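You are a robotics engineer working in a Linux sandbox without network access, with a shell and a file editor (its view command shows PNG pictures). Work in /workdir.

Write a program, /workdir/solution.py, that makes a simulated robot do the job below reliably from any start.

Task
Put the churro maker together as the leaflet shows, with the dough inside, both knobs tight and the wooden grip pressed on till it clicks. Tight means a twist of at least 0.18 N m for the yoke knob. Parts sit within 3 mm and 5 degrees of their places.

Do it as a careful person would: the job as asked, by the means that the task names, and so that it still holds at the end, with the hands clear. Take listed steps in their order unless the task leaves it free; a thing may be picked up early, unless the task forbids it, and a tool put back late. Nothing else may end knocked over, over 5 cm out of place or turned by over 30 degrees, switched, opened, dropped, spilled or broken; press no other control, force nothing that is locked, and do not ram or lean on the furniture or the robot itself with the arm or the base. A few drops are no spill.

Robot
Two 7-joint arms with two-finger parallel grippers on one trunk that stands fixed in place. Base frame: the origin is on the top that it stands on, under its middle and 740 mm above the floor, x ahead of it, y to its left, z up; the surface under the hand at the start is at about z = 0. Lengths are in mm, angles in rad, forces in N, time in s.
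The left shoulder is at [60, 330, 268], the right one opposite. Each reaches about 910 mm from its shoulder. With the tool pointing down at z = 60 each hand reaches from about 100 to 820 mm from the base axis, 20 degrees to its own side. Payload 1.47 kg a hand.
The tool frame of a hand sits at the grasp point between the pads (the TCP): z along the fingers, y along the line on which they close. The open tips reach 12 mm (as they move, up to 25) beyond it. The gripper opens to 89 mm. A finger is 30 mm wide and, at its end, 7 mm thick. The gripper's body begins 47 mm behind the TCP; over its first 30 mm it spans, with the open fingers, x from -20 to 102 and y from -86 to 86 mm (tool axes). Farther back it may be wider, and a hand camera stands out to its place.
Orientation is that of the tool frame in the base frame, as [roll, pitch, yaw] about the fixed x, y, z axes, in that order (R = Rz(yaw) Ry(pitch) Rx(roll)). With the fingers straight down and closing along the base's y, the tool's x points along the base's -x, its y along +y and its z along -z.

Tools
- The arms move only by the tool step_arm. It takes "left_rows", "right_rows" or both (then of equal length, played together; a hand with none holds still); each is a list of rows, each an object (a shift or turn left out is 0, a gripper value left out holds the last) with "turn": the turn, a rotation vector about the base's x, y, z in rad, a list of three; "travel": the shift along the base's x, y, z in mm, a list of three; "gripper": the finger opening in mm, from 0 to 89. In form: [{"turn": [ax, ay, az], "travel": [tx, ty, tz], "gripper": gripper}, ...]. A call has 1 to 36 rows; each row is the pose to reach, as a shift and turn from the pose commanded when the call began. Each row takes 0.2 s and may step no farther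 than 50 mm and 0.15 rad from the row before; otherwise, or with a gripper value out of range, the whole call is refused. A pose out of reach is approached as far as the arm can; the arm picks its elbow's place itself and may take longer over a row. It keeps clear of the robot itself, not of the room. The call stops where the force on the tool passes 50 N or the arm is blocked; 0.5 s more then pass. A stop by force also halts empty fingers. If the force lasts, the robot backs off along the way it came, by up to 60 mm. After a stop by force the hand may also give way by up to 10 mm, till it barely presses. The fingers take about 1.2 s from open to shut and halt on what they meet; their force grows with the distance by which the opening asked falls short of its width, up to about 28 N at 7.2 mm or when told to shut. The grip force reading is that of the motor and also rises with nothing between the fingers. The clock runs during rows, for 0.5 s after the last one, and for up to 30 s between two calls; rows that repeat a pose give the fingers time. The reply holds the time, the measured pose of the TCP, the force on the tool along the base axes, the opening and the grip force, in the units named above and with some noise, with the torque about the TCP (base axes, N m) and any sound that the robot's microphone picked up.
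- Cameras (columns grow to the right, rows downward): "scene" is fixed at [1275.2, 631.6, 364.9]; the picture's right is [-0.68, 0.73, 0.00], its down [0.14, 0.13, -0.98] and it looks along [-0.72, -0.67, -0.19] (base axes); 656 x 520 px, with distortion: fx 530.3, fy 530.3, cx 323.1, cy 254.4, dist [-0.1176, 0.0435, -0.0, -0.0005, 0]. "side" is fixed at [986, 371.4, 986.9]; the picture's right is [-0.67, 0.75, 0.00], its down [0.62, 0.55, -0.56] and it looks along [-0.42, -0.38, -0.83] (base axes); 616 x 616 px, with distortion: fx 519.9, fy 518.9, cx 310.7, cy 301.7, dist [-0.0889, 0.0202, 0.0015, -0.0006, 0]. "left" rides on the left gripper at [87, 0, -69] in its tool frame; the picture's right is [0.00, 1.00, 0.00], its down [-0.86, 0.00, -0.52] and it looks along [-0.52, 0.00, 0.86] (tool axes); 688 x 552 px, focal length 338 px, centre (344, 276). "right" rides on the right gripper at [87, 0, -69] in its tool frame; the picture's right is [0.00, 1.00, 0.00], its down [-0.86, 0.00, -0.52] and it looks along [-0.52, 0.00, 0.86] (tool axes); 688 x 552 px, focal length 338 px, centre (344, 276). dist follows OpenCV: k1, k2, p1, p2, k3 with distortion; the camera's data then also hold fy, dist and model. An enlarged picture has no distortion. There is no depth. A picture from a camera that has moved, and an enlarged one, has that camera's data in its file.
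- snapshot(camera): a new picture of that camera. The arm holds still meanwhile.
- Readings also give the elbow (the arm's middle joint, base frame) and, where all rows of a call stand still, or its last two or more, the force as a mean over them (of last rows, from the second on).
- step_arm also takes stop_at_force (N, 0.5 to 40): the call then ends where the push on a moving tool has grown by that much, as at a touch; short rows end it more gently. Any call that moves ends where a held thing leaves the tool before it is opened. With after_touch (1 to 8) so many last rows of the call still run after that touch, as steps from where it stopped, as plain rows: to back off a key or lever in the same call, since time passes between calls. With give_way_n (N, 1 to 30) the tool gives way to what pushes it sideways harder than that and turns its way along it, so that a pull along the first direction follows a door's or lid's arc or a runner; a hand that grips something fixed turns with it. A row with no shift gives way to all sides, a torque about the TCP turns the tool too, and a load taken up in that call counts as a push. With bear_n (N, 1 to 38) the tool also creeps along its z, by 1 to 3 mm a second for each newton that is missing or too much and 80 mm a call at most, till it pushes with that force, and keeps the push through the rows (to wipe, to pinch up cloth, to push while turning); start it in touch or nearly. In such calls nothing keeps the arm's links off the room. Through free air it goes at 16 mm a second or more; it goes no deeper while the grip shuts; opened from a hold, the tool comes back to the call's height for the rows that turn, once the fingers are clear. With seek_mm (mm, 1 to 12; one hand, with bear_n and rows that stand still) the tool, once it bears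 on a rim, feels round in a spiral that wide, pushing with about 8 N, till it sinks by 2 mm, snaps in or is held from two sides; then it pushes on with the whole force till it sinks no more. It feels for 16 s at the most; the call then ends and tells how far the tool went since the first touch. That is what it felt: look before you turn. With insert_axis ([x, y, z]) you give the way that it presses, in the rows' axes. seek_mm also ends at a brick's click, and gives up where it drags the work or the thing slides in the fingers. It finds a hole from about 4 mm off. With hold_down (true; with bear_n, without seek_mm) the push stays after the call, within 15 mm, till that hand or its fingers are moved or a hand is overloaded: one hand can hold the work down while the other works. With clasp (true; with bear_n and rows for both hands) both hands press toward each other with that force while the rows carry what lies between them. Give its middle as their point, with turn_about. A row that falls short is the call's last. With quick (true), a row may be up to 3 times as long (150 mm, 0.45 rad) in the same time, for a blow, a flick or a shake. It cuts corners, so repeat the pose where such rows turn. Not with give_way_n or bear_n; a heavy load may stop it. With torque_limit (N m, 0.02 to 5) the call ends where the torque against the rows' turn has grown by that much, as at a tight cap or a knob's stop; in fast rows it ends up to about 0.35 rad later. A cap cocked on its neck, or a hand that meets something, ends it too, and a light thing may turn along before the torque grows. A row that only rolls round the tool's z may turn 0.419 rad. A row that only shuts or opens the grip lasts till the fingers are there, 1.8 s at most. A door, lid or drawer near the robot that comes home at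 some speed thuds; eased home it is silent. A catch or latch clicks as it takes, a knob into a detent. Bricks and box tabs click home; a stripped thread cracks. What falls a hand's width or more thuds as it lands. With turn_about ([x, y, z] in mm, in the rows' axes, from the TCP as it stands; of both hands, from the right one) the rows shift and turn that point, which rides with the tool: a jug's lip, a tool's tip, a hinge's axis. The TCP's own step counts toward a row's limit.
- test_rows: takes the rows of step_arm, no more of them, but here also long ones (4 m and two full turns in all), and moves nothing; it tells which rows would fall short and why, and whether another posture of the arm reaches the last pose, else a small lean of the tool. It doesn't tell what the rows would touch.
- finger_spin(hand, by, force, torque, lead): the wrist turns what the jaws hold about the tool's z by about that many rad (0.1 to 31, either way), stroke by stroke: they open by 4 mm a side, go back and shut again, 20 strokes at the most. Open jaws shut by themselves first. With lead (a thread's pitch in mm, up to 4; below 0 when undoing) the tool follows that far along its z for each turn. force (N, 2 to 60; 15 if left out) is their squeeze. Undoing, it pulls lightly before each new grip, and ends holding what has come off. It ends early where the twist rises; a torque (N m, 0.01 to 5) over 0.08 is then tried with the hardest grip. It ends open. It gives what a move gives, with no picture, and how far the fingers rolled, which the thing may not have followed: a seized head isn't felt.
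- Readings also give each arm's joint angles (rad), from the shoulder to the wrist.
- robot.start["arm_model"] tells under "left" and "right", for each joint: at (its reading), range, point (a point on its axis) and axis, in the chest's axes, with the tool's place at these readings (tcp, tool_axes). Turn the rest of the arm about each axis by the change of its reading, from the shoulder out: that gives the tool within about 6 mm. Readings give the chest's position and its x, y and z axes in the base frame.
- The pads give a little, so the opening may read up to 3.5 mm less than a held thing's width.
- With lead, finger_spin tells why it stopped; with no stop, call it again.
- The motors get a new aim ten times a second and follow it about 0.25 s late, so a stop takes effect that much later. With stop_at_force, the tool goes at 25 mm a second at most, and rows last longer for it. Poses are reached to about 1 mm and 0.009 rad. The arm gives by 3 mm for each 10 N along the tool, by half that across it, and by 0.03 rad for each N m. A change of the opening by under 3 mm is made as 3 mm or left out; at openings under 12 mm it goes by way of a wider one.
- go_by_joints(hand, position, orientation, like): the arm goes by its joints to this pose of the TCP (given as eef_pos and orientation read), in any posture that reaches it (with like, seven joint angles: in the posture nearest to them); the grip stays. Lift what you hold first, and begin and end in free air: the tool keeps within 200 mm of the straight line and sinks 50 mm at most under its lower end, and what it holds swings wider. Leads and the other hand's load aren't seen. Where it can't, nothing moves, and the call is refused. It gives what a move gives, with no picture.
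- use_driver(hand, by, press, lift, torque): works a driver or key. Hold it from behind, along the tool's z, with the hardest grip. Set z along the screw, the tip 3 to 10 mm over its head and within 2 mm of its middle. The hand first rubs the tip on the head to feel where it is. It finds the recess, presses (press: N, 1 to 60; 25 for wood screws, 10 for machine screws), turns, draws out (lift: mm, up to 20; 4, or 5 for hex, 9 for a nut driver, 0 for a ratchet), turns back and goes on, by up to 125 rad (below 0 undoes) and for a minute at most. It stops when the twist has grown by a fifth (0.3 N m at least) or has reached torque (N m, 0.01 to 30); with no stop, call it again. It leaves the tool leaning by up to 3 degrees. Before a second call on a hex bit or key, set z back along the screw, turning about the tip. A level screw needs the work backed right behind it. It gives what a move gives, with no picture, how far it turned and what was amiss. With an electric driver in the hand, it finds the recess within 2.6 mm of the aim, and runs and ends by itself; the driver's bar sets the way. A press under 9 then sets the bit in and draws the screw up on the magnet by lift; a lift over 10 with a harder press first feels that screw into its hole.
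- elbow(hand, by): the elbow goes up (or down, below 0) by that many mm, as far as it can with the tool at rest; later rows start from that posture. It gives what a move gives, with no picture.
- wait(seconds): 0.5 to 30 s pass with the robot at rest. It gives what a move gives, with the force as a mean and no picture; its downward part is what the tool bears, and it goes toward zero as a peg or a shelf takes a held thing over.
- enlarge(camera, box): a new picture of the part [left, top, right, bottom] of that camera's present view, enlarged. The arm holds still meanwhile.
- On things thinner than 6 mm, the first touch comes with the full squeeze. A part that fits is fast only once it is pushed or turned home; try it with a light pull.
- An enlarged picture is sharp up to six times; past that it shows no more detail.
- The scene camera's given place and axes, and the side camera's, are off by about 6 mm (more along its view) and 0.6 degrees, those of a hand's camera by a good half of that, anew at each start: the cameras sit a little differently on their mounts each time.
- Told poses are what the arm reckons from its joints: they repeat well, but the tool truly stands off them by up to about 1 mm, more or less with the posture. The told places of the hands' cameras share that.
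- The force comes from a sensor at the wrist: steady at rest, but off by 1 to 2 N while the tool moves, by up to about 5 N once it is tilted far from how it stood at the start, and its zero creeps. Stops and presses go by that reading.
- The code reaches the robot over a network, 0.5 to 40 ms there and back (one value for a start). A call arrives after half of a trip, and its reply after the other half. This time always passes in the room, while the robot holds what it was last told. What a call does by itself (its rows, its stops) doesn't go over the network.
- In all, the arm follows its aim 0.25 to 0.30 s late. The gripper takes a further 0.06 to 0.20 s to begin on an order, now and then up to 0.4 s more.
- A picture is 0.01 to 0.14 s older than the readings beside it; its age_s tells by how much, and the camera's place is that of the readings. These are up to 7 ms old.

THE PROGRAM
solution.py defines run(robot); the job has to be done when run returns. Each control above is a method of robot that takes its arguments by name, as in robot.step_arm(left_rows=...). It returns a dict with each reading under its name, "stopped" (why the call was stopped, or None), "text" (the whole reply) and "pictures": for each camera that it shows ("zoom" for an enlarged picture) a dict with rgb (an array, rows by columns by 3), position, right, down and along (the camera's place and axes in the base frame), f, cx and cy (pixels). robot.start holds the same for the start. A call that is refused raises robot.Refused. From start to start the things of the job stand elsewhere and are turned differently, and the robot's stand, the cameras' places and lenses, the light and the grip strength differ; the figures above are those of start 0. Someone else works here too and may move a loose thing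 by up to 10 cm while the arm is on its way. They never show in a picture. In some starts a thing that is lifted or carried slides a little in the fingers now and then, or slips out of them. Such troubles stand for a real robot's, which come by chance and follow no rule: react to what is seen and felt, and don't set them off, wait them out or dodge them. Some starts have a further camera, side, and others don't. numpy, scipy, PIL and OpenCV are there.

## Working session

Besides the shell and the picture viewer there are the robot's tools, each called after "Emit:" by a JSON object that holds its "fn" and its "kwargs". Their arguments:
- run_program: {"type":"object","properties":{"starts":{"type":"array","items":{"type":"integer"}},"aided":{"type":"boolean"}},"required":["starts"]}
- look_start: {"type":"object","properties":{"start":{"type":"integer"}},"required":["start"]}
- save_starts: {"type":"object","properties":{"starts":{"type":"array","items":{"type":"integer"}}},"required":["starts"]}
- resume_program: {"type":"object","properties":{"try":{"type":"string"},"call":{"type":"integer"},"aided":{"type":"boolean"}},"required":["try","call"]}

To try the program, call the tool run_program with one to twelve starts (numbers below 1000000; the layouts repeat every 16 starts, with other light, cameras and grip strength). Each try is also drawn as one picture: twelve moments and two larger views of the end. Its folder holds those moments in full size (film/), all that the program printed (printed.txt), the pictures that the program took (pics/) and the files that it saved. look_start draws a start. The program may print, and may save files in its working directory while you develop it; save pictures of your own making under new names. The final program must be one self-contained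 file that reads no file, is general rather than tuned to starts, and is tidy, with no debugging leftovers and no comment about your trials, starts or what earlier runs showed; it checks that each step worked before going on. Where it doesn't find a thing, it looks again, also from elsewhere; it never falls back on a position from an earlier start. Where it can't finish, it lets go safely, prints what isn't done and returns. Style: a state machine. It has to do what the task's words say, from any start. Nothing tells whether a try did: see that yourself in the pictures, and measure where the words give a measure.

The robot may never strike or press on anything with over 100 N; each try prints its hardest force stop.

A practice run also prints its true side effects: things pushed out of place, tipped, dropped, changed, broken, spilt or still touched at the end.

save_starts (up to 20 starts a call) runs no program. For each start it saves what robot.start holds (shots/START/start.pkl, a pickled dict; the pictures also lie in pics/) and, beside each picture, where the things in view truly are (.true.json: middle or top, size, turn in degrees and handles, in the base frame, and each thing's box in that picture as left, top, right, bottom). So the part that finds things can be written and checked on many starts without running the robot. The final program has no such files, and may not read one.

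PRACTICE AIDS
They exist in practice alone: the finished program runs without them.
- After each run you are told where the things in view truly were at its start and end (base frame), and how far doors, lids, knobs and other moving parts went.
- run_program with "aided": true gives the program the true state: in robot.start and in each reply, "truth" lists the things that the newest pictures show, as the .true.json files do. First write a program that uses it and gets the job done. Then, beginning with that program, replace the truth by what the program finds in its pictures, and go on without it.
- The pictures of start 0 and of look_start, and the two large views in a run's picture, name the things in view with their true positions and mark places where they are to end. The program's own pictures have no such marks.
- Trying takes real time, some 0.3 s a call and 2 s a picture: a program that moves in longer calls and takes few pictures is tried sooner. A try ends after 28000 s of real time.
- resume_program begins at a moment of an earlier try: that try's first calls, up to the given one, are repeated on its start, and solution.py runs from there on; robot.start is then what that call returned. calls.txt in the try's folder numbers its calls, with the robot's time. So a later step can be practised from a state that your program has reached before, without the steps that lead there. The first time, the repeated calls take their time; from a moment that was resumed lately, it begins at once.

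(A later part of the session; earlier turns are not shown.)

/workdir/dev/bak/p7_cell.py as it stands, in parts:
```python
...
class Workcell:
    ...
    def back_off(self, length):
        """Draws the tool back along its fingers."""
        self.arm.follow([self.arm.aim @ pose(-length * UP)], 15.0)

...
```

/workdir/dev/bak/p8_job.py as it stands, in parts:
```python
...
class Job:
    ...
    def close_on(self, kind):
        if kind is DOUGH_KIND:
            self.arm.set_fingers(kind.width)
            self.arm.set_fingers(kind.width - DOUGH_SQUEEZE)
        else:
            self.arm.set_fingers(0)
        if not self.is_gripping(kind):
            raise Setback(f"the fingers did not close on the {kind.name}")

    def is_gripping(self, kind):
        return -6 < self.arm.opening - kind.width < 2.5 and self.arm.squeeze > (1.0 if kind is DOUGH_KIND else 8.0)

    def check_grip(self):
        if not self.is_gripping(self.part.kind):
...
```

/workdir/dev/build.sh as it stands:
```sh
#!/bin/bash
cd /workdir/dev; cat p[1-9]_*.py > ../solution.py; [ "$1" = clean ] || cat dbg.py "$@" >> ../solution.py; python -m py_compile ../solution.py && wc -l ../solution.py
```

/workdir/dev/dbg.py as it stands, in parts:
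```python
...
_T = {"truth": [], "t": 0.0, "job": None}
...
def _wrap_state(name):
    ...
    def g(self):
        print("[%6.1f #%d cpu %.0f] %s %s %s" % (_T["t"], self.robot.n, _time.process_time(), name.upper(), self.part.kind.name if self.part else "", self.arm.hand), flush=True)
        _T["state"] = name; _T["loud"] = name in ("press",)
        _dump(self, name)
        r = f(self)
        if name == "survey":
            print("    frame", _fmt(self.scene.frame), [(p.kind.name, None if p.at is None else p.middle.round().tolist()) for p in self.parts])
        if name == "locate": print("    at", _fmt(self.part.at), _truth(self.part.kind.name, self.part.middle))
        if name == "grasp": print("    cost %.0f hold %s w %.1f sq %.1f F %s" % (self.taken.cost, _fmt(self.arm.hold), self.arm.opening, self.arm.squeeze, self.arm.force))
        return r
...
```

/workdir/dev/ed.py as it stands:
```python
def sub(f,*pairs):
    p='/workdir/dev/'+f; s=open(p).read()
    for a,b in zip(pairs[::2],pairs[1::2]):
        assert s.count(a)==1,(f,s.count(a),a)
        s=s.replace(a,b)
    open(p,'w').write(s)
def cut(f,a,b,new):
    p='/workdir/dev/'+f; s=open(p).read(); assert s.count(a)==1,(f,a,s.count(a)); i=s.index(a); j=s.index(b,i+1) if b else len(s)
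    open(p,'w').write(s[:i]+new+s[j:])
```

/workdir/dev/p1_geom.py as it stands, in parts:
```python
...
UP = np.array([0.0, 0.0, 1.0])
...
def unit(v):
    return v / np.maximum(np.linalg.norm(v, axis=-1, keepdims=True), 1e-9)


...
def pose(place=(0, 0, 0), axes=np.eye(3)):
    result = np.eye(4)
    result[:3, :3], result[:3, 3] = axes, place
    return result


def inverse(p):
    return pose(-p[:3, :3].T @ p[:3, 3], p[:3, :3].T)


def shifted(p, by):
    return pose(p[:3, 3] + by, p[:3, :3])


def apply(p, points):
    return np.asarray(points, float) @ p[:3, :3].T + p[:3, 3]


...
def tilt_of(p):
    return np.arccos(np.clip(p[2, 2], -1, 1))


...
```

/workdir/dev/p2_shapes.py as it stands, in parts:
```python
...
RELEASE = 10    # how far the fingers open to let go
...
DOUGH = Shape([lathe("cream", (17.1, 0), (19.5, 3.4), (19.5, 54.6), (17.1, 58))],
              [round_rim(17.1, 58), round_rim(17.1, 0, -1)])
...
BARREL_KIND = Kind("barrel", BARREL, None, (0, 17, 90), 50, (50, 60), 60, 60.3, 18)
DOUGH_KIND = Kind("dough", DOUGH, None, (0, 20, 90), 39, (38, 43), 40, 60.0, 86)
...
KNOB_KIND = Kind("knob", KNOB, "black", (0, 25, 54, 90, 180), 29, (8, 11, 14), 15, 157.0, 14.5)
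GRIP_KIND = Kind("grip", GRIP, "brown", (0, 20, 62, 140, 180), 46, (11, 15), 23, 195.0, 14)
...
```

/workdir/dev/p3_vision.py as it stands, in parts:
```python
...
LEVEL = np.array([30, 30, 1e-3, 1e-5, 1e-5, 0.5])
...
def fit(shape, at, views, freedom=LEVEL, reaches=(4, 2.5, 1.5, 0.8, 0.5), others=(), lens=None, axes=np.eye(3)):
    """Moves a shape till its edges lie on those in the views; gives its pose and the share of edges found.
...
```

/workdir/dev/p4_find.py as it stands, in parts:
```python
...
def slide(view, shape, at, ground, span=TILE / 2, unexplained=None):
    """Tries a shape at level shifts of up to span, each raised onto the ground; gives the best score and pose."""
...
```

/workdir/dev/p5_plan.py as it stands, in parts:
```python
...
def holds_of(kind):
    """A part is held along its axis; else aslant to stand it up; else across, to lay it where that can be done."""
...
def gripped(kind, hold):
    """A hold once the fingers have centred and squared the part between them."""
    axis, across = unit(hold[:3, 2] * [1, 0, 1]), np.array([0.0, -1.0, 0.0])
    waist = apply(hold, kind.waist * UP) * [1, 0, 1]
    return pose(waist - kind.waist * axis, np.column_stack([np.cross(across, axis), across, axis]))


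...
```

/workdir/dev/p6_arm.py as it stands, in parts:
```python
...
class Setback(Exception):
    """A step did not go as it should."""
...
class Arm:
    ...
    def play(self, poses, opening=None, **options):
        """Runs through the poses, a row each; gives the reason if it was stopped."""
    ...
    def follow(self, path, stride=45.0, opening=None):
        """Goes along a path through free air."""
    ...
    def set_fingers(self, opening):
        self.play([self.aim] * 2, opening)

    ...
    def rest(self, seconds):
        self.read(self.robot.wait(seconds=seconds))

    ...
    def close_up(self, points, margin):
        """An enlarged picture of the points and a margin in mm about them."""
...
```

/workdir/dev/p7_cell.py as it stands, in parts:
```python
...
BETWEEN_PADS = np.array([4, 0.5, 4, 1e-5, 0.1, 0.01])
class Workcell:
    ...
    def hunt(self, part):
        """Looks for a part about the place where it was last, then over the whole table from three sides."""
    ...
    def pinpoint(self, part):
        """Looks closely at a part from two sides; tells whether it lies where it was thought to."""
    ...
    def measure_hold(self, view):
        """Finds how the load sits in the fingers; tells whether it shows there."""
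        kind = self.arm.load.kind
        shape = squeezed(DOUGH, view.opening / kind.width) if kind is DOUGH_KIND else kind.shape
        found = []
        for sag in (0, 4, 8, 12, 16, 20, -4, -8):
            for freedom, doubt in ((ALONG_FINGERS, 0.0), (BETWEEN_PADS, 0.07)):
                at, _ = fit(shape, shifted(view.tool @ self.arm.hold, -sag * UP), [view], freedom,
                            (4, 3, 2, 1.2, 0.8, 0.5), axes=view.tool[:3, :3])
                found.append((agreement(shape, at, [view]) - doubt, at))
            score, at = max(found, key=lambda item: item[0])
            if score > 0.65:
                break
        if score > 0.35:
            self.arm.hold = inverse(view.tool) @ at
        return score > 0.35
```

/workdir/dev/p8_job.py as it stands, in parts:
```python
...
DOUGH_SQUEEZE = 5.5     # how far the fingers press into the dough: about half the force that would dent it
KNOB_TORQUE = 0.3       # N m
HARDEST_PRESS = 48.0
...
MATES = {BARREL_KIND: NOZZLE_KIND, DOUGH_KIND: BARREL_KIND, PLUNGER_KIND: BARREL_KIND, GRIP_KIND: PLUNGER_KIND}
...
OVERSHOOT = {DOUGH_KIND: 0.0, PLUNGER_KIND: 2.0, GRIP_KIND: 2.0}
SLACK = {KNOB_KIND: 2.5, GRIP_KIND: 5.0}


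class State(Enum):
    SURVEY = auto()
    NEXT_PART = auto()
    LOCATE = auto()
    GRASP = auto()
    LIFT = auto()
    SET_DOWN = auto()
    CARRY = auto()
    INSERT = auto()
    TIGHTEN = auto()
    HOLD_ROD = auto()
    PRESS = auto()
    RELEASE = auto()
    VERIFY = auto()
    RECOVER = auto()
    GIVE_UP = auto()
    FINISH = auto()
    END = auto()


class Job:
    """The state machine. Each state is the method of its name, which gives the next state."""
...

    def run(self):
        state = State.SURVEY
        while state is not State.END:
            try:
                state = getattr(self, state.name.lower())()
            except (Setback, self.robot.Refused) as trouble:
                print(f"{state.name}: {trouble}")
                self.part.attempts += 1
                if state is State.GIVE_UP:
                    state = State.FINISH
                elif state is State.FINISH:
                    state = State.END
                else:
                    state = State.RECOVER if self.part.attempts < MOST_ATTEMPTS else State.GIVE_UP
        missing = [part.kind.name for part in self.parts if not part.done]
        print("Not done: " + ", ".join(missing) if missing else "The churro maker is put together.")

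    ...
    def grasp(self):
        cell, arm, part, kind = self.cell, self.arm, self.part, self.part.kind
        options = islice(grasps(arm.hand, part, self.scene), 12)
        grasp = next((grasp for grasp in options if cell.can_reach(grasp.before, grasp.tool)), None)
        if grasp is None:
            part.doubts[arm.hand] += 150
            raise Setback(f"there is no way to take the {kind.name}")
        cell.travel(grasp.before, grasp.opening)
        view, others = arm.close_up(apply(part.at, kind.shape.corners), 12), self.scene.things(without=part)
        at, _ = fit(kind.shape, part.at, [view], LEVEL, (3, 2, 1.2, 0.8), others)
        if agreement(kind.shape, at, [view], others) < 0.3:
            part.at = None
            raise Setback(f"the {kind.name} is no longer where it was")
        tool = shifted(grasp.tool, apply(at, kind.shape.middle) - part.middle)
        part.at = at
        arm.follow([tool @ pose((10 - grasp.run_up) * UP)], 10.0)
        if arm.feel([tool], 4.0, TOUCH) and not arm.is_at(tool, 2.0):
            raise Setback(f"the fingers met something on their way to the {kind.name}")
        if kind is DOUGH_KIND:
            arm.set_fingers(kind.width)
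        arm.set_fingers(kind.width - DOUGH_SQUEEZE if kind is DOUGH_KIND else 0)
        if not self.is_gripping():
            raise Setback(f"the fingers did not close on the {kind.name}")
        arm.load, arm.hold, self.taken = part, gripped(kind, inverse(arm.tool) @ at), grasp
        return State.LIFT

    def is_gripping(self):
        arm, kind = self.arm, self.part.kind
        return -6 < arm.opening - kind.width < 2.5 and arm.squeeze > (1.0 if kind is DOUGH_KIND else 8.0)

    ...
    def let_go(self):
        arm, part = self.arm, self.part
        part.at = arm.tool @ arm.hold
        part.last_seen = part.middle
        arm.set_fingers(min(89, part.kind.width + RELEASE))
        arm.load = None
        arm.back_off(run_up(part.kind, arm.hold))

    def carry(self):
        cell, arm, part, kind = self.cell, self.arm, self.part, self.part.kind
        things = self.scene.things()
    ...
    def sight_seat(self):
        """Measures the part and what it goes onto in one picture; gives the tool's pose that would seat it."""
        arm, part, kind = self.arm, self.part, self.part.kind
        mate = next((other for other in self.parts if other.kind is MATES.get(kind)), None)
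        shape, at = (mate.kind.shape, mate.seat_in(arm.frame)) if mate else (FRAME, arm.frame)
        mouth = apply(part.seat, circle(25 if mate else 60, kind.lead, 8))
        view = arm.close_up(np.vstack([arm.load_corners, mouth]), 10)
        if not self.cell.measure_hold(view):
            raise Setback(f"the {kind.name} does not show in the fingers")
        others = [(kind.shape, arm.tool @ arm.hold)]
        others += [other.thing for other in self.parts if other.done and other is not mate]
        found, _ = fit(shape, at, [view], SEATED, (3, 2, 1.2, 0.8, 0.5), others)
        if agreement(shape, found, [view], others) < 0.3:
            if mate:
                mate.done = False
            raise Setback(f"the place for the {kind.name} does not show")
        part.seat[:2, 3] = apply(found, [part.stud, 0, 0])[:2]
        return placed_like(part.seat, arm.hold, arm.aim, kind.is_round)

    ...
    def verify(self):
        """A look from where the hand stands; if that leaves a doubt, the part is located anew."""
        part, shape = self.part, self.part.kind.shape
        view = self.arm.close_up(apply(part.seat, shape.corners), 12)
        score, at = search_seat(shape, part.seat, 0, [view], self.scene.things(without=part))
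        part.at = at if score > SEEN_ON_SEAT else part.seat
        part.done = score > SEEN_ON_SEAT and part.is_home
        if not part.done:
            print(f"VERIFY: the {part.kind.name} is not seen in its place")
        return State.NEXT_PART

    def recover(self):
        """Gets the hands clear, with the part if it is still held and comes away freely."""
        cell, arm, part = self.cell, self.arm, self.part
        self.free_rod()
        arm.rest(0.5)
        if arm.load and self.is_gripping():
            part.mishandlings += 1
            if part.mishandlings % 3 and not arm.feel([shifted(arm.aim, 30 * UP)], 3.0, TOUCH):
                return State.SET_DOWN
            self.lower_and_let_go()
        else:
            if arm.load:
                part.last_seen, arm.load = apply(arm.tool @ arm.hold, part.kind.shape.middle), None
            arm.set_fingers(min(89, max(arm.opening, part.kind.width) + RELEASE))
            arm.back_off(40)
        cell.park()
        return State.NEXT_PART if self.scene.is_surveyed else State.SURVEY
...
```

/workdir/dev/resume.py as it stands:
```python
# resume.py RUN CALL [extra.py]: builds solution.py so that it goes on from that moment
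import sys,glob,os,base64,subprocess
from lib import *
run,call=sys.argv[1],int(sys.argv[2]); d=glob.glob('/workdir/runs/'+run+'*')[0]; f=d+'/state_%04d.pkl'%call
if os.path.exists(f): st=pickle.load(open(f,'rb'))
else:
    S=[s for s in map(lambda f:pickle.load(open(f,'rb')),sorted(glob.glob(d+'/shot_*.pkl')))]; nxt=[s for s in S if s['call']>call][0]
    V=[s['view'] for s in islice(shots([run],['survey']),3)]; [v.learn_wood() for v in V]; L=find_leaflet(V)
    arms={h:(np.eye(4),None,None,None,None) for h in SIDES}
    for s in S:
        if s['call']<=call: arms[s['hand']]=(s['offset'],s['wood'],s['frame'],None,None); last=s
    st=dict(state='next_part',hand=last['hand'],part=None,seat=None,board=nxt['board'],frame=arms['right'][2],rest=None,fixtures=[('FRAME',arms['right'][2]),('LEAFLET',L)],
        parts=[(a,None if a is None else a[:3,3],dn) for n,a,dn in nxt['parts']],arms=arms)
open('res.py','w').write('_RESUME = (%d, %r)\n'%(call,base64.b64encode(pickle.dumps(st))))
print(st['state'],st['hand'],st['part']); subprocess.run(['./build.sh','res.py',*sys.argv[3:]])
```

```bash
cd /workdir/dev; for r in 020_start53 018_start58 018_start52 020_start48 020_start49; do echo == $r; grep -h "^    frame" ../runs/$r/printed.txt | cut -c1-40; awk '/INSERT (nozzle|barrel)/{p=1} /NEXT_PART/{p=0} p' ../runs/$r/printed.txt | grep -v "RELEASE\|VERIFY" | sed 's/| in tool.*| true/true/; s/T \[.*//' | cut -c1-120; done
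```

```text
== 020_start53
    frame [509.6 -54.4  12. ] tilt 0.0 y
[ 136.5 #56 cpu 98] INSERT nozzle right
    fit_007 nozzle 0.90 [509.6 -54.6  83.5] tilt 0.4 yaw 30 true err [-0.4  0.5 -0.7] tilt 0
    fit_008 nozzle 0.92 [510.2 -54.3  84. ] tilt 0.5 yaw 30 true err [-0.   0.7 -0.2] tilt 0
    fit_009 frame 0.81 [509.7 -54.1  12. ] tilt 0.0 yaw 0 | in tool [  0.6  -1.1 119.6] tilt 0.4 yaw 30
    #60 step_arm p [510.2, -54.3, 93.8] F [-0.7, -0.2, 0.1] 
    fit_010 nozzle 0.92 [509.7 -54.3  45.5] tilt 0.0 yaw 0 true err [-0.3  0.7 -0.6] tilt 0
    fit_011 nozzle 0.93 [510.2 -54.2  46.1] tilt 0.3 yaw 0 true err [ 0.1  0.8 -0.1] tilt 0
[ 207.6 #103 cpu 111] INSERT barrel right
    fit_018 barrel 0.74 [509.8 -54.5 108.2] tilt 0.2 yaw 40 true err [-1.1  0.4  0.3] tilt 0
    fit_019 barrel 0.79 [510.6 -53.5 108.6] tilt 0.7 yaw 40 true err [-0.6  1.1  0.7] tilt 0
    fit_020 nozzle 0.85 [510.2 -53.8  45.5] tilt 0.0 yaw 0 true err [ 0.2  1.2 -0.7] tilt 0
    #107 step_arm p [510.3, -53.5, 145.9] F [-0.4, 0.0, -2.6] 
    fit_021 barrel 0.93 [510.9 -53.2  72.3] tilt 0.0 yaw 0 true err [-0.1  0.8 -0.5] tilt 0
    fit_022 barrel 0.94 [510.6 -53.6  72.4] tilt 0.4 yaw 0 true err [-0.3  0.6 -0.5] tilt 0
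== 018_start58
    frame [509.6 -54.6  12. ] tilt 0.0 y
[ 100.0 #33 cpu 92] INSERT nozzle right
    fit_002 nozzle 0.88 [509.6 -54.3  84.2] tilt 0.2 yaw 30 true err [ 0.5 -0.3  0.1] tilt 1
    fit_003 nozzle 0.90 [509.2 -54.6  84. ] tilt 0.6 yaw 30 true err [ 0.3 -0.4 -0.1] tilt 1
    fit_004 frame 0.78 [510.3 -54.5  12. ] tilt 0.0 yaw -0 | in tool [  0.   -0.  120.1] tilt 0.2 yaw 30
    #37 step_arm p [511.0, -54.2, 94.5] F [-0.4, -0.4, 0.4] 
    fit_005 nozzle 0.87 [509.9 -54.3  45.5] tilt 0.0 yaw 1 true err [-1.1 -0.3 -0.6] tilt 0
[ 171.3 #80 cpu 103] INSERT barrel right
    fit_012 barrel 0.72 [509.2 -53.8 109.2] tilt 0.3 yaw 40 true err [-0.7 -0.7  0.4] tilt 0
    fit_013 barrel 0.82 [509.9 -53.4 109.7] tilt 0.5 yaw 40 true err [ 0.1 -0.1  0.8] tilt 0
    fit_014 nozzle 0.89 [510.2 -54.2  45.5] tilt 0.0 yaw -0 true err [-0.8 -0.2 -0.6] tilt 0
    #84 step_arm p [509.5, -55.1, 144.5] F [0.0, 0.1, -2.0] 
    fit_015 barrel 0.90 [510.5 -54.3  72.3] tilt 0.0 yaw 1 true err [-0.5 -0.3 -0.5] tilt 0
== 018_start52
    frame [510.6 -54.8  12. ] tilt 0.0 y
[ 100.5 #33 cpu 79] INSERT nozzle right
    fit_002 nozzle 0.83 [510.1 -54.6  85.4] tilt 0.2 yaw 30 true err [0.1 0.3 0.2] tilt 1
    fit_003 nozzle 0.79 [508.1 -55.9  84.8] tilt 3.7 yaw 30 true err [-0.7 -0.3 -0.4] tilt 1
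    fit_004 frame 0.73 [510.6 -54.5  12. ] tilt 0.0 yaw -0 | in tool [ -0.1   0.1 120. ] tilt 0.2 yaw 30
    #37 step_arm p [511.4, -54.4, 92.6] F [0.1, -0.3, 0.4] 
    fit_005 nozzle 0.87 [511.3 -54.4  45.5] tilt 0.0 yaw -0 true err [ 0.3  0.6 -0.6] tilt 0
[ 172.2 #80 cpu 91] INSERT barrel right
    fit_012 barrel 0.52 [510.5 -55.5 106.5] tilt 0.1 yaw 40 true err [0.4 0.5 3.6] tilt 1
    fit_013 barrel 0.48 [511.3 -55.  107.5] tilt 1.1 yaw 40 true err [0.6 0.5 4.7] tilt 1
    fit_014 barrel 0.75 [510.5 -55.5 103.8] tilt 0.1 yaw 40 true err [0.4 0.5 1. ] tilt 1
    fit_015 barrel 0.76 [510.5 -55.5 103.7] tilt 0.4 yaw 40 true err [0.3 0.4 0.9] tilt 1
    fit_016 nozzle 0.84 [511.4 -54.6  45.5] tilt 0.0 yaw -0 true err [ 0.4  0.4 -0.6] tilt 0
    #84 step_arm p [512.1, -55.0, 151.3] F [0.6, -0.3, -1.8] 
    fit_017 barrel 0.93 [512.  -54.7  72.3] tilt 0.0 yaw -1 true err [ 1.   0.3 -0.5] tilt 0
== 020_start48
    frame [508.7 -53.9  12. ] tilt 0.0 y
[ 101.3 #33 cpu 89] INSERT nozzle right
    fit_002 nozzle 0.86 [508.1 -53.6  85.1] tilt 0.5 yaw 30 true err [-0.8  0.6  1. ] tilt 0
    fit_003 nozzle 0.81 [507.5 -54.   84.9] tilt 1.8 yaw 30 true err [-1.   0.4  0.8] tilt 0
    fit_004 frame 0.73 [509.  -54.2  12. ] tilt 0.0 yaw 0 | in tool [  1.1   0.5 119.9] tilt 0.4 yaw 29
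    #37 step_arm p [509.2, -54.7, 93.9] F [-0.4, -0.4, 0.8] 
    fit_005 nozzle 0.83 [509.2 -54.2  45.5] tilt 0.0 yaw 0 true err [-1.8  0.8 -0.6] tilt 0
    fit_006 nozzle 0.91 [510.2 -54.   46.8] tilt 0.2 yaw 0 true err [-0.9  1.   0.7] tilt 0
[ 173.1 #80 cpu 102] INSERT barrel right
    fit_029 barrel 0.76 [509.2 -54.1 109.6] tilt 0.2 yaw 40 true err [-1.  -0.1  0.8] tilt 0
    fit_030 barrel 0.79 [509.8 -53.6 110. ] tilt 0.4 yaw 40 true err [-0.5  0.3  1.1] tilt 0
    fit_031 nozzle 0.81 [510.2 -54.   45.5] tilt 0.0 yaw 0 true err [-0.8  1.  -0.6] tilt 0
    #84 step_arm p [510.9, -52.6, 144.7] F [0.3, -0.4, -1.9] 
    fit_032 barrel 0.90 [510.7 -52.7  72.3] tilt 0.0 yaw 0 true err [-1.3  0.3 -0.5] tilt 0
    fit_033 barrel 0.92 [509.9 -53.2  72.7] tilt 0.7 yaw 0 true err [-1.6  0.1 -0.2] tilt 0
== 020_start49
    frame [510.1 -54.8  12. ] tilt 0.0 y
[ 100.1 #33 cpu 94] INSERT nozzle right
    fit_002 nozzle 0.88 [510.4 -54.4  84.6] tilt 0.2 yaw 30 true err [ 0.4 -0.4  0.4] tilt 0
    fit_003 nozzle 0.89 [510.8 -54.2  84.8] tilt 0.5 yaw 30 true err [ 0.6 -0.3  0.7] tilt 0
    fit_004 frame 0.79 [510.4 -54.7  12. ] tilt 0.0 yaw -180 | in tool [ -0.    0.5 120.4] tilt 0.1 yaw -150
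    #37 step_arm p [510.6, -54.2, 94.0] F [-0.4, 0.2, 0.2] 
    fit_005 nozzle 0.85 [510.3 -54.4  45.5] tilt 0.0 yaw -180 true err [-0.7 -0.4 -0.6] tilt 0
    fit_006 nozzle 0.92 [511.3 -54.1  46.6] tilt 0.4 yaw -180 true err [ 0.2 -0.1  0.4] tilt 0
[ 389.5 #176 cpu 255] INSERT barrel right
    fit_013 barrel 0.84 [510.1 -54.5 108.2] tilt 0.1 yaw 40 true err [ 0.2 -0.5 -0.6] tilt 0
    fit_014 barrel 0.87 [510.6 -54.  108.5] tilt 0.2 yaw 40 true err [ 0.6 -0.1 -0.4] tilt 0
    fit_015 nozzle 0.87 [510.7 -54.1  45.5] tilt 0.0 yaw -180 true err [-0.3 -0.1 -0.6] tilt 0
    #180 step_arm p [511.1, -53.7, 144.4] F [0.3, 0.0, -2.0] 
    fit_016 barrel 0.91 [511.1 -53.6  72.3] tilt 0.0 yaw -180 true err [ 0.1  0.4 -0.5] tilt 0
    fit_017 barrel 0.92 [511.  -53.8  72.5] tilt 0.3 yaw -180 true err [ 0.1  0.3 -0.3] tilt 0
```

```bash
cd /workdir/dev; cat > exp.py <<'E'

def _exp(self):
    arm, part, cell = self.arm, self.part, self.cell
    for rep in range(4):
        for name, tips, way in (("fast", 38, []), ("38", 38, [38]), ("high38", 46, [38]), ("high", 46, []), ("37", 38, [37, 40])):
            DOUGH_KIND.tips = (tips,); holds_of.cache_clear()
            _grasp(self); part.at = None
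            arm.follow([shifted(arm.aim, (88 - tips) * UP)], 10.0); arm.rest(0.5)
            cell.measure_hold(arm.close_up(arm.load_corners, 10)); held = arm.tool @ arm.hold; log = [(arm.opening, arm.squeeze)]
            for w in way: arm.set_fingers(w); arm.rest(0.5); log.append((arm.opening, arm.squeeze, arm.force[2]))
            self.let_go(); at = pose([*held[:2, 3], 12]); v = arm.close_up(apply(at, DOUGH.corners), 15)
            at, q = fit(DOUGH, at, [v], LEVEL, (6, 4, 3, 2, 1.2, .8))
            print("RESULT", name, "off (tool axes)", (at[:3, 3] - held[:3, 3]) @ arm.tool[:3, :2], "q %.2f" % q, log); part.at = at
            if q < .5: return State.END
    return State.END
_grasp = Job.grasp
Job.grasp = _exp
E
python resume.py 020_start53 126 exp.py; sed -n 120,130p ../runs/020_start53/calls.txt | cut -c1-100
```

```text
1962 ../solution.py
grasp left 2
120 241.9 s step_arm
121 241.9 s snapshot
122 241.9 s enlarge
123 242.0 s test_rows
124 246.0 s step_arm
125 246.0 s snapshot
126 246.0 s enlarge
127 249.6 s test_rows
128 253.6 s step_arm
129 253.6 s enlarge
130 254.8 s step_arm
```

Emit:
{"fn": "resume_program", "kwargs": {"try": "020_start53", "call": 126, "aided": true}}

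```text
start 53: the program ran to its end; ended at 279 s after 28 calls; force stops 0; side effects: none; picture: runs/024_start53/film.png
truly, at the start (base frame, mm): star nozzle middle [693.0, -148.0, 32.0], turned 87.0 degrees; dough barrel middle [814.0, -22.0, 55.0], turned 14.0 degrees; roll of dough middle [702.0, 63.0, 41.0], turned -146.0 degrees; plunger middle [306.0, -148.0, 57.0], turned 132.0 degrees; yoke bar middle [310.0, 50.0, 30.0], turned -180.0 degrees; yoke knob middle [180.0, -180.0, 23.0], turned -28.0 degrees; yoke knob middle [236.0, -211.0, 13.0], turned 2.0 degrees; plunger grip middle [121.0, -72.0, 29.0], turned 100.0 degrees; churro maker frame middle [510.0, -55.0, 98.0], turned -180.0 degrees; churro work board middle [510.0, -25.0, 19.0], turned -180.0 degrees
truly, at the end (base frame, mm): star nozzle middle [511.0, -54.0, 68.0], turned -74.0 degrees; dough barrel middle [511.0, -54.0, 115.0], turned 25.0 degrees; roll of dough middle [695.0, 56.0, 41.0], turned -133.0 degrees; plunger middle [306.0, -148.0, 57.0], turned 132.0 degrees; yoke bar middle [310.0, 50.0, 30.0], turned -180.0 degrees; yoke knob middle [180.0, -180.0, 23.0], turned -28.0 degrees; yoke knob middle [236.0, -211.0, 13.0], turned 2.0 degrees; plunger grip middle [121.0, -72.0, 29.0], turned 100.0 degrees; churro maker frame middle [510.0, -55.0, 98.0], turned -180.0 degrees; churro work board middle [510.0, -25.0, 19.0], turned -180.0 degrees; leaflet middle [773.0, -322.0, 133.0], turned 179.0 degrees
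[   0.0 #126 cpu 1] GRASP dough left
    fit_001 dough 0.73 [701.2  63.1  12. ] tilt 0.0 yaw -11 | in tool [-0.   0.3 97.4] tilt 0.1 yaw -24 | true err [-0.8  0.1  0. ] tilt 0
    #131 step_arm p [701.0, 63.3, 74.3] F [-0.2, 0.4, 0.3] T [-0.07, -0.03, 0.0] w 54.7 sq 0.0 []
    cost 10 hold [ 0.3  0.  62.7] tilt 0.1 yaw 0 w 34.4 sq 3.7 F [0.3 0.3 1.3]
    fit_002 dough 0.85 [701.7  63.5  61.5] tilt 0.1 yaw -34 | in tool [ 0.3 -0.1 62.4] tilt 0.1 yaw 0 | true err [-0.3 -0.5  0.5] tilt 0
    fit_003 dough 0.88 [702.4  63.1  62. ] tilt 0.1 yaw -34 | in tool [ 1.1 -0.1 61.9] tilt 0.2 yaw 0 | true err [ 0.3 -1.   1. ] tilt 0
RESULT fast off (tool axes) [ 0.84 -0.69] q 0.70 [(34.4, 4.1)]
[ 262.6 #139 cpu 2] GRASP dough left
    fit_004 dough 0.74 [702.2  63.9  12. ] tilt 0.0 yaw -2 | in tool [-0.3 -0.8 97.3] tilt 0.3 yaw -32 | true err [-0.8 -0.1  0. ] tilt 0
    #144 step_arm p [702.6, 64.3, 73.3] F [0.0, 0.4, 0.0] T [-0.06, 0.01, 0.0] w 55.3 sq 0.0 []
    cost 11 hold [-0.6 -0.  62.5] tilt 0.2 yaw 0 w 34.7 sq 3.2 F [-0.2  0.5  0.3]
    fit_005 dough 0.86 [701.9  63.7  61.6] tilt 0.1 yaw -34 | in tool [-0.6 -0.1 62.2] tilt 0.2 yaw 0 | true err [-1.1 -0.3  0.6] tilt 0
    fit_006 dough 0.89 [702.5  63.3  62.1] tilt 0.1 yaw -34 | in tool [ 0.1 -0.1 61.7] tilt 0.3 yaw 0 | true err [-0.5 -0.7  1.1] tilt 0
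RESULT 38 off (tool axes) [-1.31  3.35] q 0.09 [(34.7, 3.5), (38.3, 0.0, np.float64(0.0))]
Not done: dough, plunger, yoke, knob, knob, grip
```

```bash
cd /workdir; grep RESULT runs/024*/printed.txt | sort -s -k2,2 | cut -c1-200
```

```text
RESULT 38 off (tool axes) [-1.31  3.35] q 0.09 [(34.7, 3.5), (38.3, 0.0, np.float64(0.0))]
RESULT fast off (tool axes) [ 0.84 -0.69] q 0.70 [(34.4, 4.1)]
```

```bash
cd /workdir/dev; python - <<'E'
from ed import *
sub('exp.py','''            at, q = fit(DOUGH, at, [v], LEVEL, (6, 4, 3, 2, 1.2, .8))
''','''            at = slide(v, DOUGH, shifted(at, -12 * UP), self.scene.ground, 20.0)[1]
            at, q = fit(DOUGH, at, [v], LEVEL, (3, 2, 1.2, .8))
''','''            if q < .5: return State.END
''','''            if q < .45:
                cell.hunt(part); cell.pinpoint(part)
                if tilt_of(part.at) > .1: return State.END
''','''(("fast", 38, []), ("38", 38, [38]), ("high38", 46, [38]), ("high", 46, []), ("37", 38, [37, 40]))''','''(("fast", 38, []), ("high", 47, []), ("wide", 38, [70]), ("highwide", 47, [70]), ("38", 38, [38]))''')
E
python resume.py 020_start53 126 exp.py
```

```text
1965 ../solution.py
grasp left 2
```

Emit:
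{"fn": "resume_program", "kwargs": {"try": "020_start53", "call": 126, "aided": true}}

```text
start 53: the program ran to its end; ended at 296 s after 27 calls; force stops 0; side effects: none; picture: runs/025_start53/film.png
truly, at the start (base frame, mm): star nozzle middle [693.0, -148.0, 32.0], turned 87.0 degrees; dough barrel middle [814.0, -22.0, 55.0], turned 14.0 degrees; roll of dough middle [702.0, 63.0, 41.0], turned -146.0 degrees; plunger middle [306.0, -148.0, 57.0], turned 132.0 degrees; yoke bar middle [310.0, 50.0, 30.0], turned -180.0 degrees; yoke knob middle [180.0, -180.0, 23.0], turned -28.0 degrees; yoke knob middle [236.0, -211.0, 13.0], turned 2.0 degrees; plunger grip middle [121.0, -72.0, 29.0], turned 100.0 degrees; churro maker frame middle [510.0, -55.0, 98.0], turned -180.0 degrees; churro work board middle [510.0, -25.0, 19.0], turned -180.0 degrees
truly, at the end (base frame, mm): star nozzle middle [511.0, -54.0, 68.0], turned -74.0 degrees; dough barrel middle [511.0, -54.0, 115.0], turned 25.0 degrees; roll of dough middle [670.0, 20.0, 32.0], turned 147.0 degrees; plunger middle [306.0, -148.0, 57.0], turned 132.0 degrees; yoke bar middle [310.0, 50.0, 30.0], turned -180.0 degrees; yoke knob middle [180.0, -180.0, 23.0], turned -28.0 degrees; yoke knob middle [236.0, -211.0, 13.0], turned 2.0 degrees; plunger grip middle [121.0, -72.0, 29.0], turned 100.0 degrees; churro maker frame middle [510.0, -55.0, 98.0], turned -180.0 degrees; churro work board middle [510.0, -25.0, 19.0], turned -180.0 degrees; leaflet middle [773.0, -322.0, 133.0], turned 179.0 degrees
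[   0.0 #126 cpu 0] GRASP dough left
    fit_001 dough 0.74 [701.4  63.2  12. ] tilt 0.0 yaw -3 | in tool [-0.2 -0.4 97.5] tilt 0.0 yaw -31 | true err [-0.6  0.2  0. ] tilt 0
    #131 step_arm p [701.3, 63.7, 74.2] F [0.0, 0.5, 0.3] T [-0.07, -0.01, 0.0] w 54.7 sq 0.0 []
    cost 10 hold [ 0.1  0.  62.6] tilt 0.0 yaw 0 w 34.4 sq 3.7 F [0.3 0.1 1.5]
    fit_002 dough 0.86 [701.1  63.1  61.9] tilt 0.0 yaw -35 | in tool [ 0.1 -0.1 62.3] tilt 0.0 yaw 0 | true err [-0.9  0.1 -0.1] tilt 0
    fit_003 dough 0.88 [701.7  62.7  62.4] tilt 0.0 yaw -35 | in tool [ 0.8 -0.1 61.8] tilt 0.0 yaw 0 | true err [-0.3 -0.3  0.4] tilt 0
RESULT fast off (tool axes) [4.97 2.36] q 0.13 [(34.4, 3.3)]
    search dough [(0.72, [670.0, 21.0, 32.0], 90), (0.72, [670.0, 21.0, 32.0], 90), (0.72, [670.0, 21.0, 32.0], 90)]
    search dough [(0.64, [669.0, 20.0, 31.0], 90), (0.64, [669.0, 20.0, 31.0], 90), (0.6, [669.0, 20.0, 31.0], 89)]
Not done: dough, plunger, yoke, knob, knob, grip
```

```bash
cd /workdir; grep RESULT runs/025*/printed.txt | sort -s -k2,2 | cut -c1-200
```

```text
RESULT fast off (tool axes) [4.97 2.36] q 0.13 [(34.4, 3.3)]
```

```bash
cd /workdir/dev; cat > x.py <<'E'
from ed import *
sub('p7_cell.py','(BETWEEN_PADS, 0.07)','(BETWEEN_PADS, 0.03)')
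sub('p8_job.py','''    VERIFY = auto()
''','''    VERIFY = auto()
    CENTRE = auto()
''',
'''        cell, arm, part, kind = self.cell, self.arm, self.part, self.part.kind
        options = islice''','''        arm, part = self.arm, self.part
        self.taken = self.close_on(part)
        arm.load, arm.hold = part, gripped(part.kind, inverse(arm.tool) @ part.at)
        return State.LIFT

    def close_on(self, part):
        """Gets the fingers round a part and closes them; gives the grasp."""
        cell, arm, kind = self.cell, self.arm, part.kind
        options = islice''',
'''        if not self.is_gripping():
            raise Setback(f"the fingers did not close on the {kind.name}")
        arm.load, arm.hold, self.taken = part, gripped(kind, inverse(arm.tool) @ at), grasp
        return State.LIFT

    def is_gripping(self):
        arm, kind = self.arm, self.part.kind
''','''        if not self.is_gripping(kind):
            raise Setback(f"the fingers did not close on the {kind.name}")
        return grasp

    def is_gripping(self, kind=None):
        arm, kind = self.arm, kind or self.part.kind
''',
'''            print(f"VERIFY: the {part.kind.name} is not seen in its place")
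        return State.NEXT_PART
''','''            print(f"VERIFY: the {part.kind.name} is not seen in its place")
        elif part.kind is DOUGH_KIND and np.linalg.norm(self.off_axis(part)) > DOUGH_PLAY and part.attempts < 4:
            return State.CENTRE
        return State.NEXT_PART

    def off_axis(self, part):
        return (part.at[:3, 3] - self.arm.frame[:3, 3]) * [1, 1, 0]

    def centre(self):
        """Moves the barrel through its play, so that its wall shoves the dough toward the frame's axis."""
        arm, barrel = self.arm, self.part_of(BARREL_KIND)
        self.part.attempts += 1
        grasp = self.close_on(barrel)
        middle, way = shifted(arm.aim, -self.off_axis(barrel)), -unit(self.off_axis(self.part))
        arm.play([shifted(middle, UP + step * way) for step in (0, 1, 2, 3, 3, 3, 2, 1)] + [shifted(middle, 0.5 * way)])
        arm.set_fingers(BARREL_KIND.width + RELEASE)
        arm.back_off(grasp.run_up)
        return State.VERIFY
''',
'''        mate = next((other for other in self.parts if other.kind is MATES.get(kind)), None)
''','''        mate = self.part_of(MATES.get(kind))
''',
'''    def run(self):
''','''    def part_of(self, kind):
        return next((part for part in self.parts if part.kind is kind), None)

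    def run(self):
''',
'''KNOB_TORQUE = ''','''DOUGH_PLAY = 2.0        # how far off the frame's axis the dough may be left
KNOB_TORQUE = ''',
'''        part.seat[:2, 3] = apply(found, [part.stud, 0, 0])[:2]
''','''        place = apply(found, [part.stud, 0, 0])[:2]
        part.seat[:2, 3] = place + np.clip(arm.frame[:2, 3] - place, -1, 1) * INWARD.get(kind, 0.0)
''',
'''SLACK = {''','''INWARD = {BARREL_KIND: 0.4, DOUGH_KIND: 1.0}    # how far a part is aimed off its mate, toward the frame's axis
SLACK = {''')
sub('p8_job.py','''INWARD = {BARREL_KIND: 0.4, DOUGH_KIND: 1.0}    # how far a part is aimed off its mate, toward the frame's axis
SLACK = {KNOB_KIND: 2.5, GRIP_KIND: 5.0}
''','''SLACK = {KNOB_KIND: 2.5, GRIP_KIND: 5.0}
INWARD = {BARREL_KIND: 0.4, DOUGH_KIND: 1.0}    # how far a part may be aimed off its mate, toward the frame's axis
''')
sub('dbg.py','''name in ("press",)''','''name in ("press", "centre")''')
E
python x.py; cat > exp.py <<'E'

DOUGH_PLAY = 0.3
_np = Job.next_part
Job.next_part = lambda self: State.END if self.parts[2].done else _np(self)
_vf = Job.verify
def _v(self):
    r = _vf(self); print("RESULT", self.off_axis(self.part), [(t["name"], t["centre"]) for t in _T["truth"] if "dough" in t["name"] or "nozzle" in t["name"] or "frame" in t["name"]]); return r
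Job.verify = _v
E
python resume.py 020_start53 126 exp.py
```

```text
1982 ../solution.py
grasp left 2
```

Emit:
{"fn": "resume_program", "kwargs": {"try": "020_start53", "call": 126, "aided": true}}

```text
start 53: the program ran to its end; ended at 330 s after 57 calls; force stops 0; side effects: none; picture: runs/026_start53/film.png
truly, at the start (base frame, mm): star nozzle middle [693.0, -148.0, 32.0], turned 87.0 degrees; dough barrel middle [814.0, -22.0, 55.0], turned 14.0 degrees; roll of dough middle [702.0, 63.0, 41.0], turned -146.0 degrees; plunger middle [306.0, -148.0, 57.0], turned 132.0 degrees; yoke bar middle [310.0, 50.0, 30.0], turned -180.0 degrees; yoke knob middle [180.0, -180.0, 23.0], turned -28.0 degrees; yoke knob middle [236.0, -211.0, 13.0], turned 2.0 degrees; plunger grip middle [121.0, -72.0, 29.0], turned 100.0 degrees; churro maker frame middle [510.0, -55.0, 98.0], turned -180.0 degrees; churro work board middle [510.0, -25.0, 19.0], turned -180.0 degrees
truly, at the end (base frame, mm): star nozzle middle [511.0, -54.0, 68.0], turned -73.0 degrees; dough barrel middle [511.0, -55.0, 115.0], turned 25.0 degrees; roll of dough middle [509.0, -55.0, 101.0], turned -158.0 degrees; plunger middle [306.0, -148.0, 57.0], turned 132.0 degrees; yoke bar middle [310.0, 50.0, 30.0], turned -180.0 degrees; yoke knob middle [180.0, -180.0, 23.0], turned -28.0 degrees; yoke knob middle [236.0, -211.0, 13.0], turned 2.0 degrees; plunger grip middle [121.0, -72.0, 29.0], turned 100.0 degrees; churro maker frame middle [510.0, -55.0, 98.0], turned -180.0 degrees; churro work board middle [510.0, -25.0, 19.0], turned -180.0 degrees; leaflet middle [773.0, -322.0, 133.0], turned 179.0 degrees
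4, 0.1] T [-0.05, -0.02, 0.0] w 65.5 sq 0.1 []
    #168 step_arm p [509.2, -54.9, 145.2] F [-0.1, 0.4, 0.0] T [-0.05, -0.01, 0.0] w 65.5 sq 0.1 []
    #169 step_arm p [509.7, -54.6, 145.4] F [0.2, 0.3, 0.2] T [-0.1, 0.0, 0.01] w 49.7 sq 27.8 []
    #170 step_arm p [509.4, -54.5, 145.4] F [0.4, 0.6, -0.1] T [-0.03, -0.03, 0.0] w 49.7 sq 27.3 []
    #171 step_arm p [509.3, -54.8, 145.5] F [-0.1, 0.3, 0.0] T [-0.04, -0.02, 0.0] w 60.5 sq 0.2 []
    #172 step_arm p [509.6, -54.6, 194.5] F [-0.2, 0.3, 0.1] T [-0.04, -0.03, 0.0] w 60.5 sq 0.1 []
[ 315.7 #172 cpu 7] VERIFY dough left
    fit_014 dough 0.91 [508.1 -54.9  72. ] tilt 0.0 yaw -0 | in tool [ -0.9   1.2 122.5] tilt 0.0 yaw -40 | true err [-0.9  0.1 -0. ] tilt 0
    fit_015 dough 0.91 [508.3 -54.7  72. ] tilt 0.3 yaw -0 | in tool [ -0.9   0.9 122.5] tilt 0.3 yaw -40 | true err [-0.8  0.2  0. ] tilt 0
RESULT [-0.99 -0.07  0.  ] [('star nozzle', [511.0, -54.0, 68.0]), ('dough barrel', [510.0, -54.0, 115.0]), ('roll of dough', [509.0, -55.0, 101.0]), ('churro maker frame', [510.0, -55.0, 98.0])]
[ 315.7 #173 cpu 7] CENTRE dough left
    #175 step_arm p [509.6, -54.5, 194.3] F [-0.2, 0.4, -0.1] T [-0.06, -0.03, 0.0] w 66.4 sq 0.1 []
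    fit_016 barrel 0.89 [509.6 -54.4  72.3] tilt 0.0 yaw -3 | in tool [ -0.   -0.2 122. ] tilt 0.0 yaw -38 | true err [-0.4 -0.4 -0.5] tilt 0
    #177 step_arm p [509.7, -54.4, 184.6] F [-0.2, 0.4, 0.0] T [-0.06, -0.04, 0.0] w 66.4 sq 0.0 []
    #178 step_arm p [509.6, -54.6, 144.5] F [0.0, 0.4, 0.0] T [-0.06, 0.01, 0.0] w 66.4 sq 0.0 []
    #179 step_arm p [509.8, -54.6, 144.7] F [0.1, 0.0, 0.1] T [-0.06, 0.02, 0.01] w 49.7 sq 27.5 []
    #180 step_arm p [510.1, -54.9, 144.7] F [-0.3, 0.5, 0.1] T [-0.04, -0.02, 0.01] w 49.7 sq 27.2 []
    #181 step_arm p [509.6, -54.5, 145.1] F [-0.1, 0.3, 0.1] T [-0.04, -0.01, 0.0] w 60.5 sq 0.1 []
    #182 step_arm p [509.9, -54.9, 194.1] F [0.1, 0.3, -0.1] T [-0.05, 0.01, 0.0] w 60.5 sq 0.2 []
[ 330.3 #182 cpu 9] VERIFY dough left
    fit_017 dough 0.91 [508.6 -55.   72. ] tilt 0.0 yaw -0 | in tool [ -0.9   1.  122.1] tilt 0.0 yaw -41 | true err [-0.4 -0.   0. ] tilt 0
    fit_018 dough 0.91 [508.7 -55.   72.2] tilt 0.2 yaw -0 | in tool [ -0.9   0.9 121.9] tilt 0.2 yaw -41 | true err [-0.3 -0.1  0.2] tilt 0
RESULT [-0.55 -0.19  0.  ] [('star nozzle', [511.0, -54.0, 68.0]), ('dough barrel', [511.0, -55.0, 115.0]), ('roll of dough', [509.0, -55.0, 101.0]), ('churro maker frame', [510.0, -55.0, 98.0])]
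Not done: plunger, yoke, knob, knob, grip
```

```bash
cd /workdir; grep -v fit_ runs/026*/printed.txt | cut -c1-230 | tail -42
```

```text
RESULT [-1.19 -0.56  0.  ] [('star nozzle', [511.0, -54.0, 68.0]), ('dough barrel', [510.0, -54.0, 115.0]), ('roll of dough', [509.0, -55.0, 101.0]), ('churro maker frame', [510.0, -55.0, 98.0])]
[ 272.0 #143 cpu 1] CENTRE dough left
    #145 step_arm p [510.7, -53.1, 194.4] F [-0.2, 0.5, 0.1] T [-0.08, -0.04, 0.0] w 66.4 sq 0.1 []
    #147 step_arm p [510.3, -53.8, 183.4] F [-0.1, 0.3, -0.1] T [-0.05, -0.02, 0.0] w 66.4 sq 0.0 []
    #148 step_arm p [510.4, -54.2, 145.3] F [0.0, 0.6, 0.1] T [-0.08, 0.0, 0.0] w 66.4 sq 0.1 []
    #149 step_arm p [510.3, -54.3, 145.3] F [-0.1, 0.4, 0.2] T [-0.05, -0.03, 0.0] w 49.1 sq 28.2 []
    #150 step_arm p [510.2, -54.6, 145.3] F [0.8, 0.6, -0.1] T [-0.05, -0.06, 0.01] w 49.1 sq 28.0 []
    #151 step_arm p [510.2, -54.6, 145.2] F [-0.1, 0.4, 0.0] T [-0.06, -0.01, 0.0] w 59.6 sq 0.1 []
    #152 step_arm p [509.6, -54.6, 194.0] F [0.1, 0.5, -0.1] T [-0.08, 0.01, 0.01] w 59.9 sq 0.1 []
[ 286.7 #152 cpu 3] VERIFY dough left
RESULT [-0.9 -0.1  0. ] [('star nozzle', [511.0, -54.0, 68.0]), ('dough barrel', [510.0, -54.0, 115.0]), ('roll of dough', [509.0, -55.0, 101.0]), ('churro maker frame', [510.0, -55.0, 98.0])]
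[ 286.7 #153 cpu 3] CENTRE dough left
    #155 step_arm p [509.7, -54.6, 193.8] F [0.0, 0.4, -0.1] T [-0.06, 0.01, 0.01] w 66.1 sq 0.1 []
    #157 step_arm p [509.5, -54.5, 184.7] F [-0.1, 0.3, -0.1] T [-0.04, -0.01, 0.0] w 66.1 sq 0.0 []
    #158 step_arm p [510.2, -53.6, 144.8] F [-0.2, 0.5, 0.1] T [-0.07, -0.02, 0.0] w 66.1 sq 0.1 []
    #159 step_arm p [510.1, -54.1, 145.1] F [0.1, 0.4, 0.0] T [-0.11, 0.0, 0.02] w 49.1 sq 27.7 []
    #160 step_arm p [510.2, -54.3, 145.1] F [0.1, 0.4, -0.1] T [-0.05, -0.04, 0.01] w 49.1 sq 27.7 []
    #161 step_arm p [510.1, -54.5, 145.3] F [-0.2, 0.2, -0.1] T [-0.04, -0.03, 0.01] w 59.6 sq 0.1 []
    #162 step_arm p [509.6, -54.7, 194.7] F [0.0, 0.3, -0.2] T [-0.05, 0.0, 0.0] w 59.6 sq 0.1 []
[ 301.3 #162 cpu 5] VERIFY dough left
RESULT [-0.61 -0.59  0.  ] [('star nozzle', [511.0, -54.0, 68.0]), ('dough barrel', [511.0, -54.0, 115.0]), ('roll of dough', [509.0, -56.0, 101.0]), ('churro maker frame', [510.0, -55.0, 98.0])]
[ 301.3 #163 cpu 5] CENTRE dough left
    #165 step_arm p [510.1, -54.2, 194.1] F [-0.3, 0.4, 0.0] T [-0.06, -0.04, 0.01] w 65.5 sq 0.0 []
    #167 step_arm p [509.8, -54.3, 183.8] F [-0.1, 0.4, 0.1] T [-0.05, -0.02, 0.0] w 65.5 sq 0.1 []
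    #168 step_arm p [509.2, -54.9, 145.2] F [-0.1, 0.4, 0.0] T [-0.05, -0.01, 0.0] w 65.5 sq 0.1 []
    #169 step_arm p [509.7, -54.6, 145.4] F [0.2, 0.3, 0.2] T [-0.1, 0.0, 0.01] w 49.7 sq 27.8 []
    #170 step_arm p [509.4, -54.5, 145.4] F [0.4, 0.6, -0.1] T [-0.03, -0.03, 0.0] w 49.7 sq 27.3 []
    #171 step_arm p [509.3, -54.8, 145.5] F [-0.1, 0.3, 0.0] T [-0.04, -0.02, 0.0] w 60.5 sq 0.2 []
    #172 step_arm p [509.6, -54.6, 194.5] F [-0.2, 0.3, 0.1] T [-0.04, -0.03, 0.0] w 60.5 sq 0.1 []
[ 315.7 #172 cpu 7] VERIFY dough left
RESULT [-0.99 -0.07  0.  ] [('star nozzle', [511.0, -54.0, 68.0]), ('dough barrel', [510.0, -54.0, 115.0]), ('roll of dough', [509.0, -55.0, 101.0]), ('churro maker frame', [510.0, -55.0, 98.0])]
[ 315.7 #173 cpu 7] CENTRE dough left
    #175 step_arm p [509.6, -54.5, 194.3] F [-0.2, 0.4, -0.1] T [-0.06, -0.03, 0.0] w 66.4 sq 0.1 []
    #177 step_arm p [509.7, -54.4, 184.6] F [-0.2, 0.4, 0.0] T [-0.06, -0.04, 0.0] w 66.4 sq 0.0 []
    #178 step_arm p [509.6, -54.6, 144.5] F [0.0, 0.4, 0.0] T [-0.06, 0.01, 0.0] w 66.4 sq 0.0 []
    #179 step_arm p [509.8, -54.6, 144.7] F [0.1, 0.0, 0.1] T [-0.06, 0.02, 0.01] w 49.7 sq 27.5 []
    #180 step_arm p [510.1, -54.9, 144.7] F [-0.3, 0.5, 0.1] T [-0.04, -0.02, 0.01] w 49.7 sq 27.2 []
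    #181 step_arm p [509.6, -54.5, 145.1] F [-0.1, 0.3, 0.1] T [-0.04, -0.01, 0.0] w 60.5 sq 0.1 []
    #182 step_arm p [509.9, -54.9, 194.1] F [0.1, 0.3, -0.1] T [-0.05, 0.01, 0.0] w 60.5 sq 0.2 []
[ 330.3 #182 cpu 9] VERIFY dough left
RESULT [-0.55 -0.19  0.  ] [('star nozzle', [511.0, -54.0, 68.0]), ('dough barrel', [511.0, -55.0, 115.0]), ('roll of dough', [509.0, -55.0, 101.0]), ('churro maker frame', [510.0, -55.0, 98.0])]
Not done: plunger, yoke, knob, knob, grip
```

```bash
cd /workdir/dev; cat > exp.py <<'E'

DOUGH_PLAY = 1.2
_np = Job.next_part
Job.next_part = lambda self: State.END if self.parts[2].done else _np(self)
_vf = Job.verify
def _v(self):
    r = _vf(self); print("RESULT", self.off_axis(self.part), [(t["name"], t["centre"]) for t in _T["truth"] if "dough" in t["name"] or "nozzle" in t["name"]]); return r
Job.verify = _v
_ss = Job.sight_seat
Job.sight_seat = lambda self: shifted(_ss(self), [2.2, 2.2, 0])
E
python resume.py 020_start53 126 exp.py
```

```text
1984 ../solution.py
grasp left 2
```

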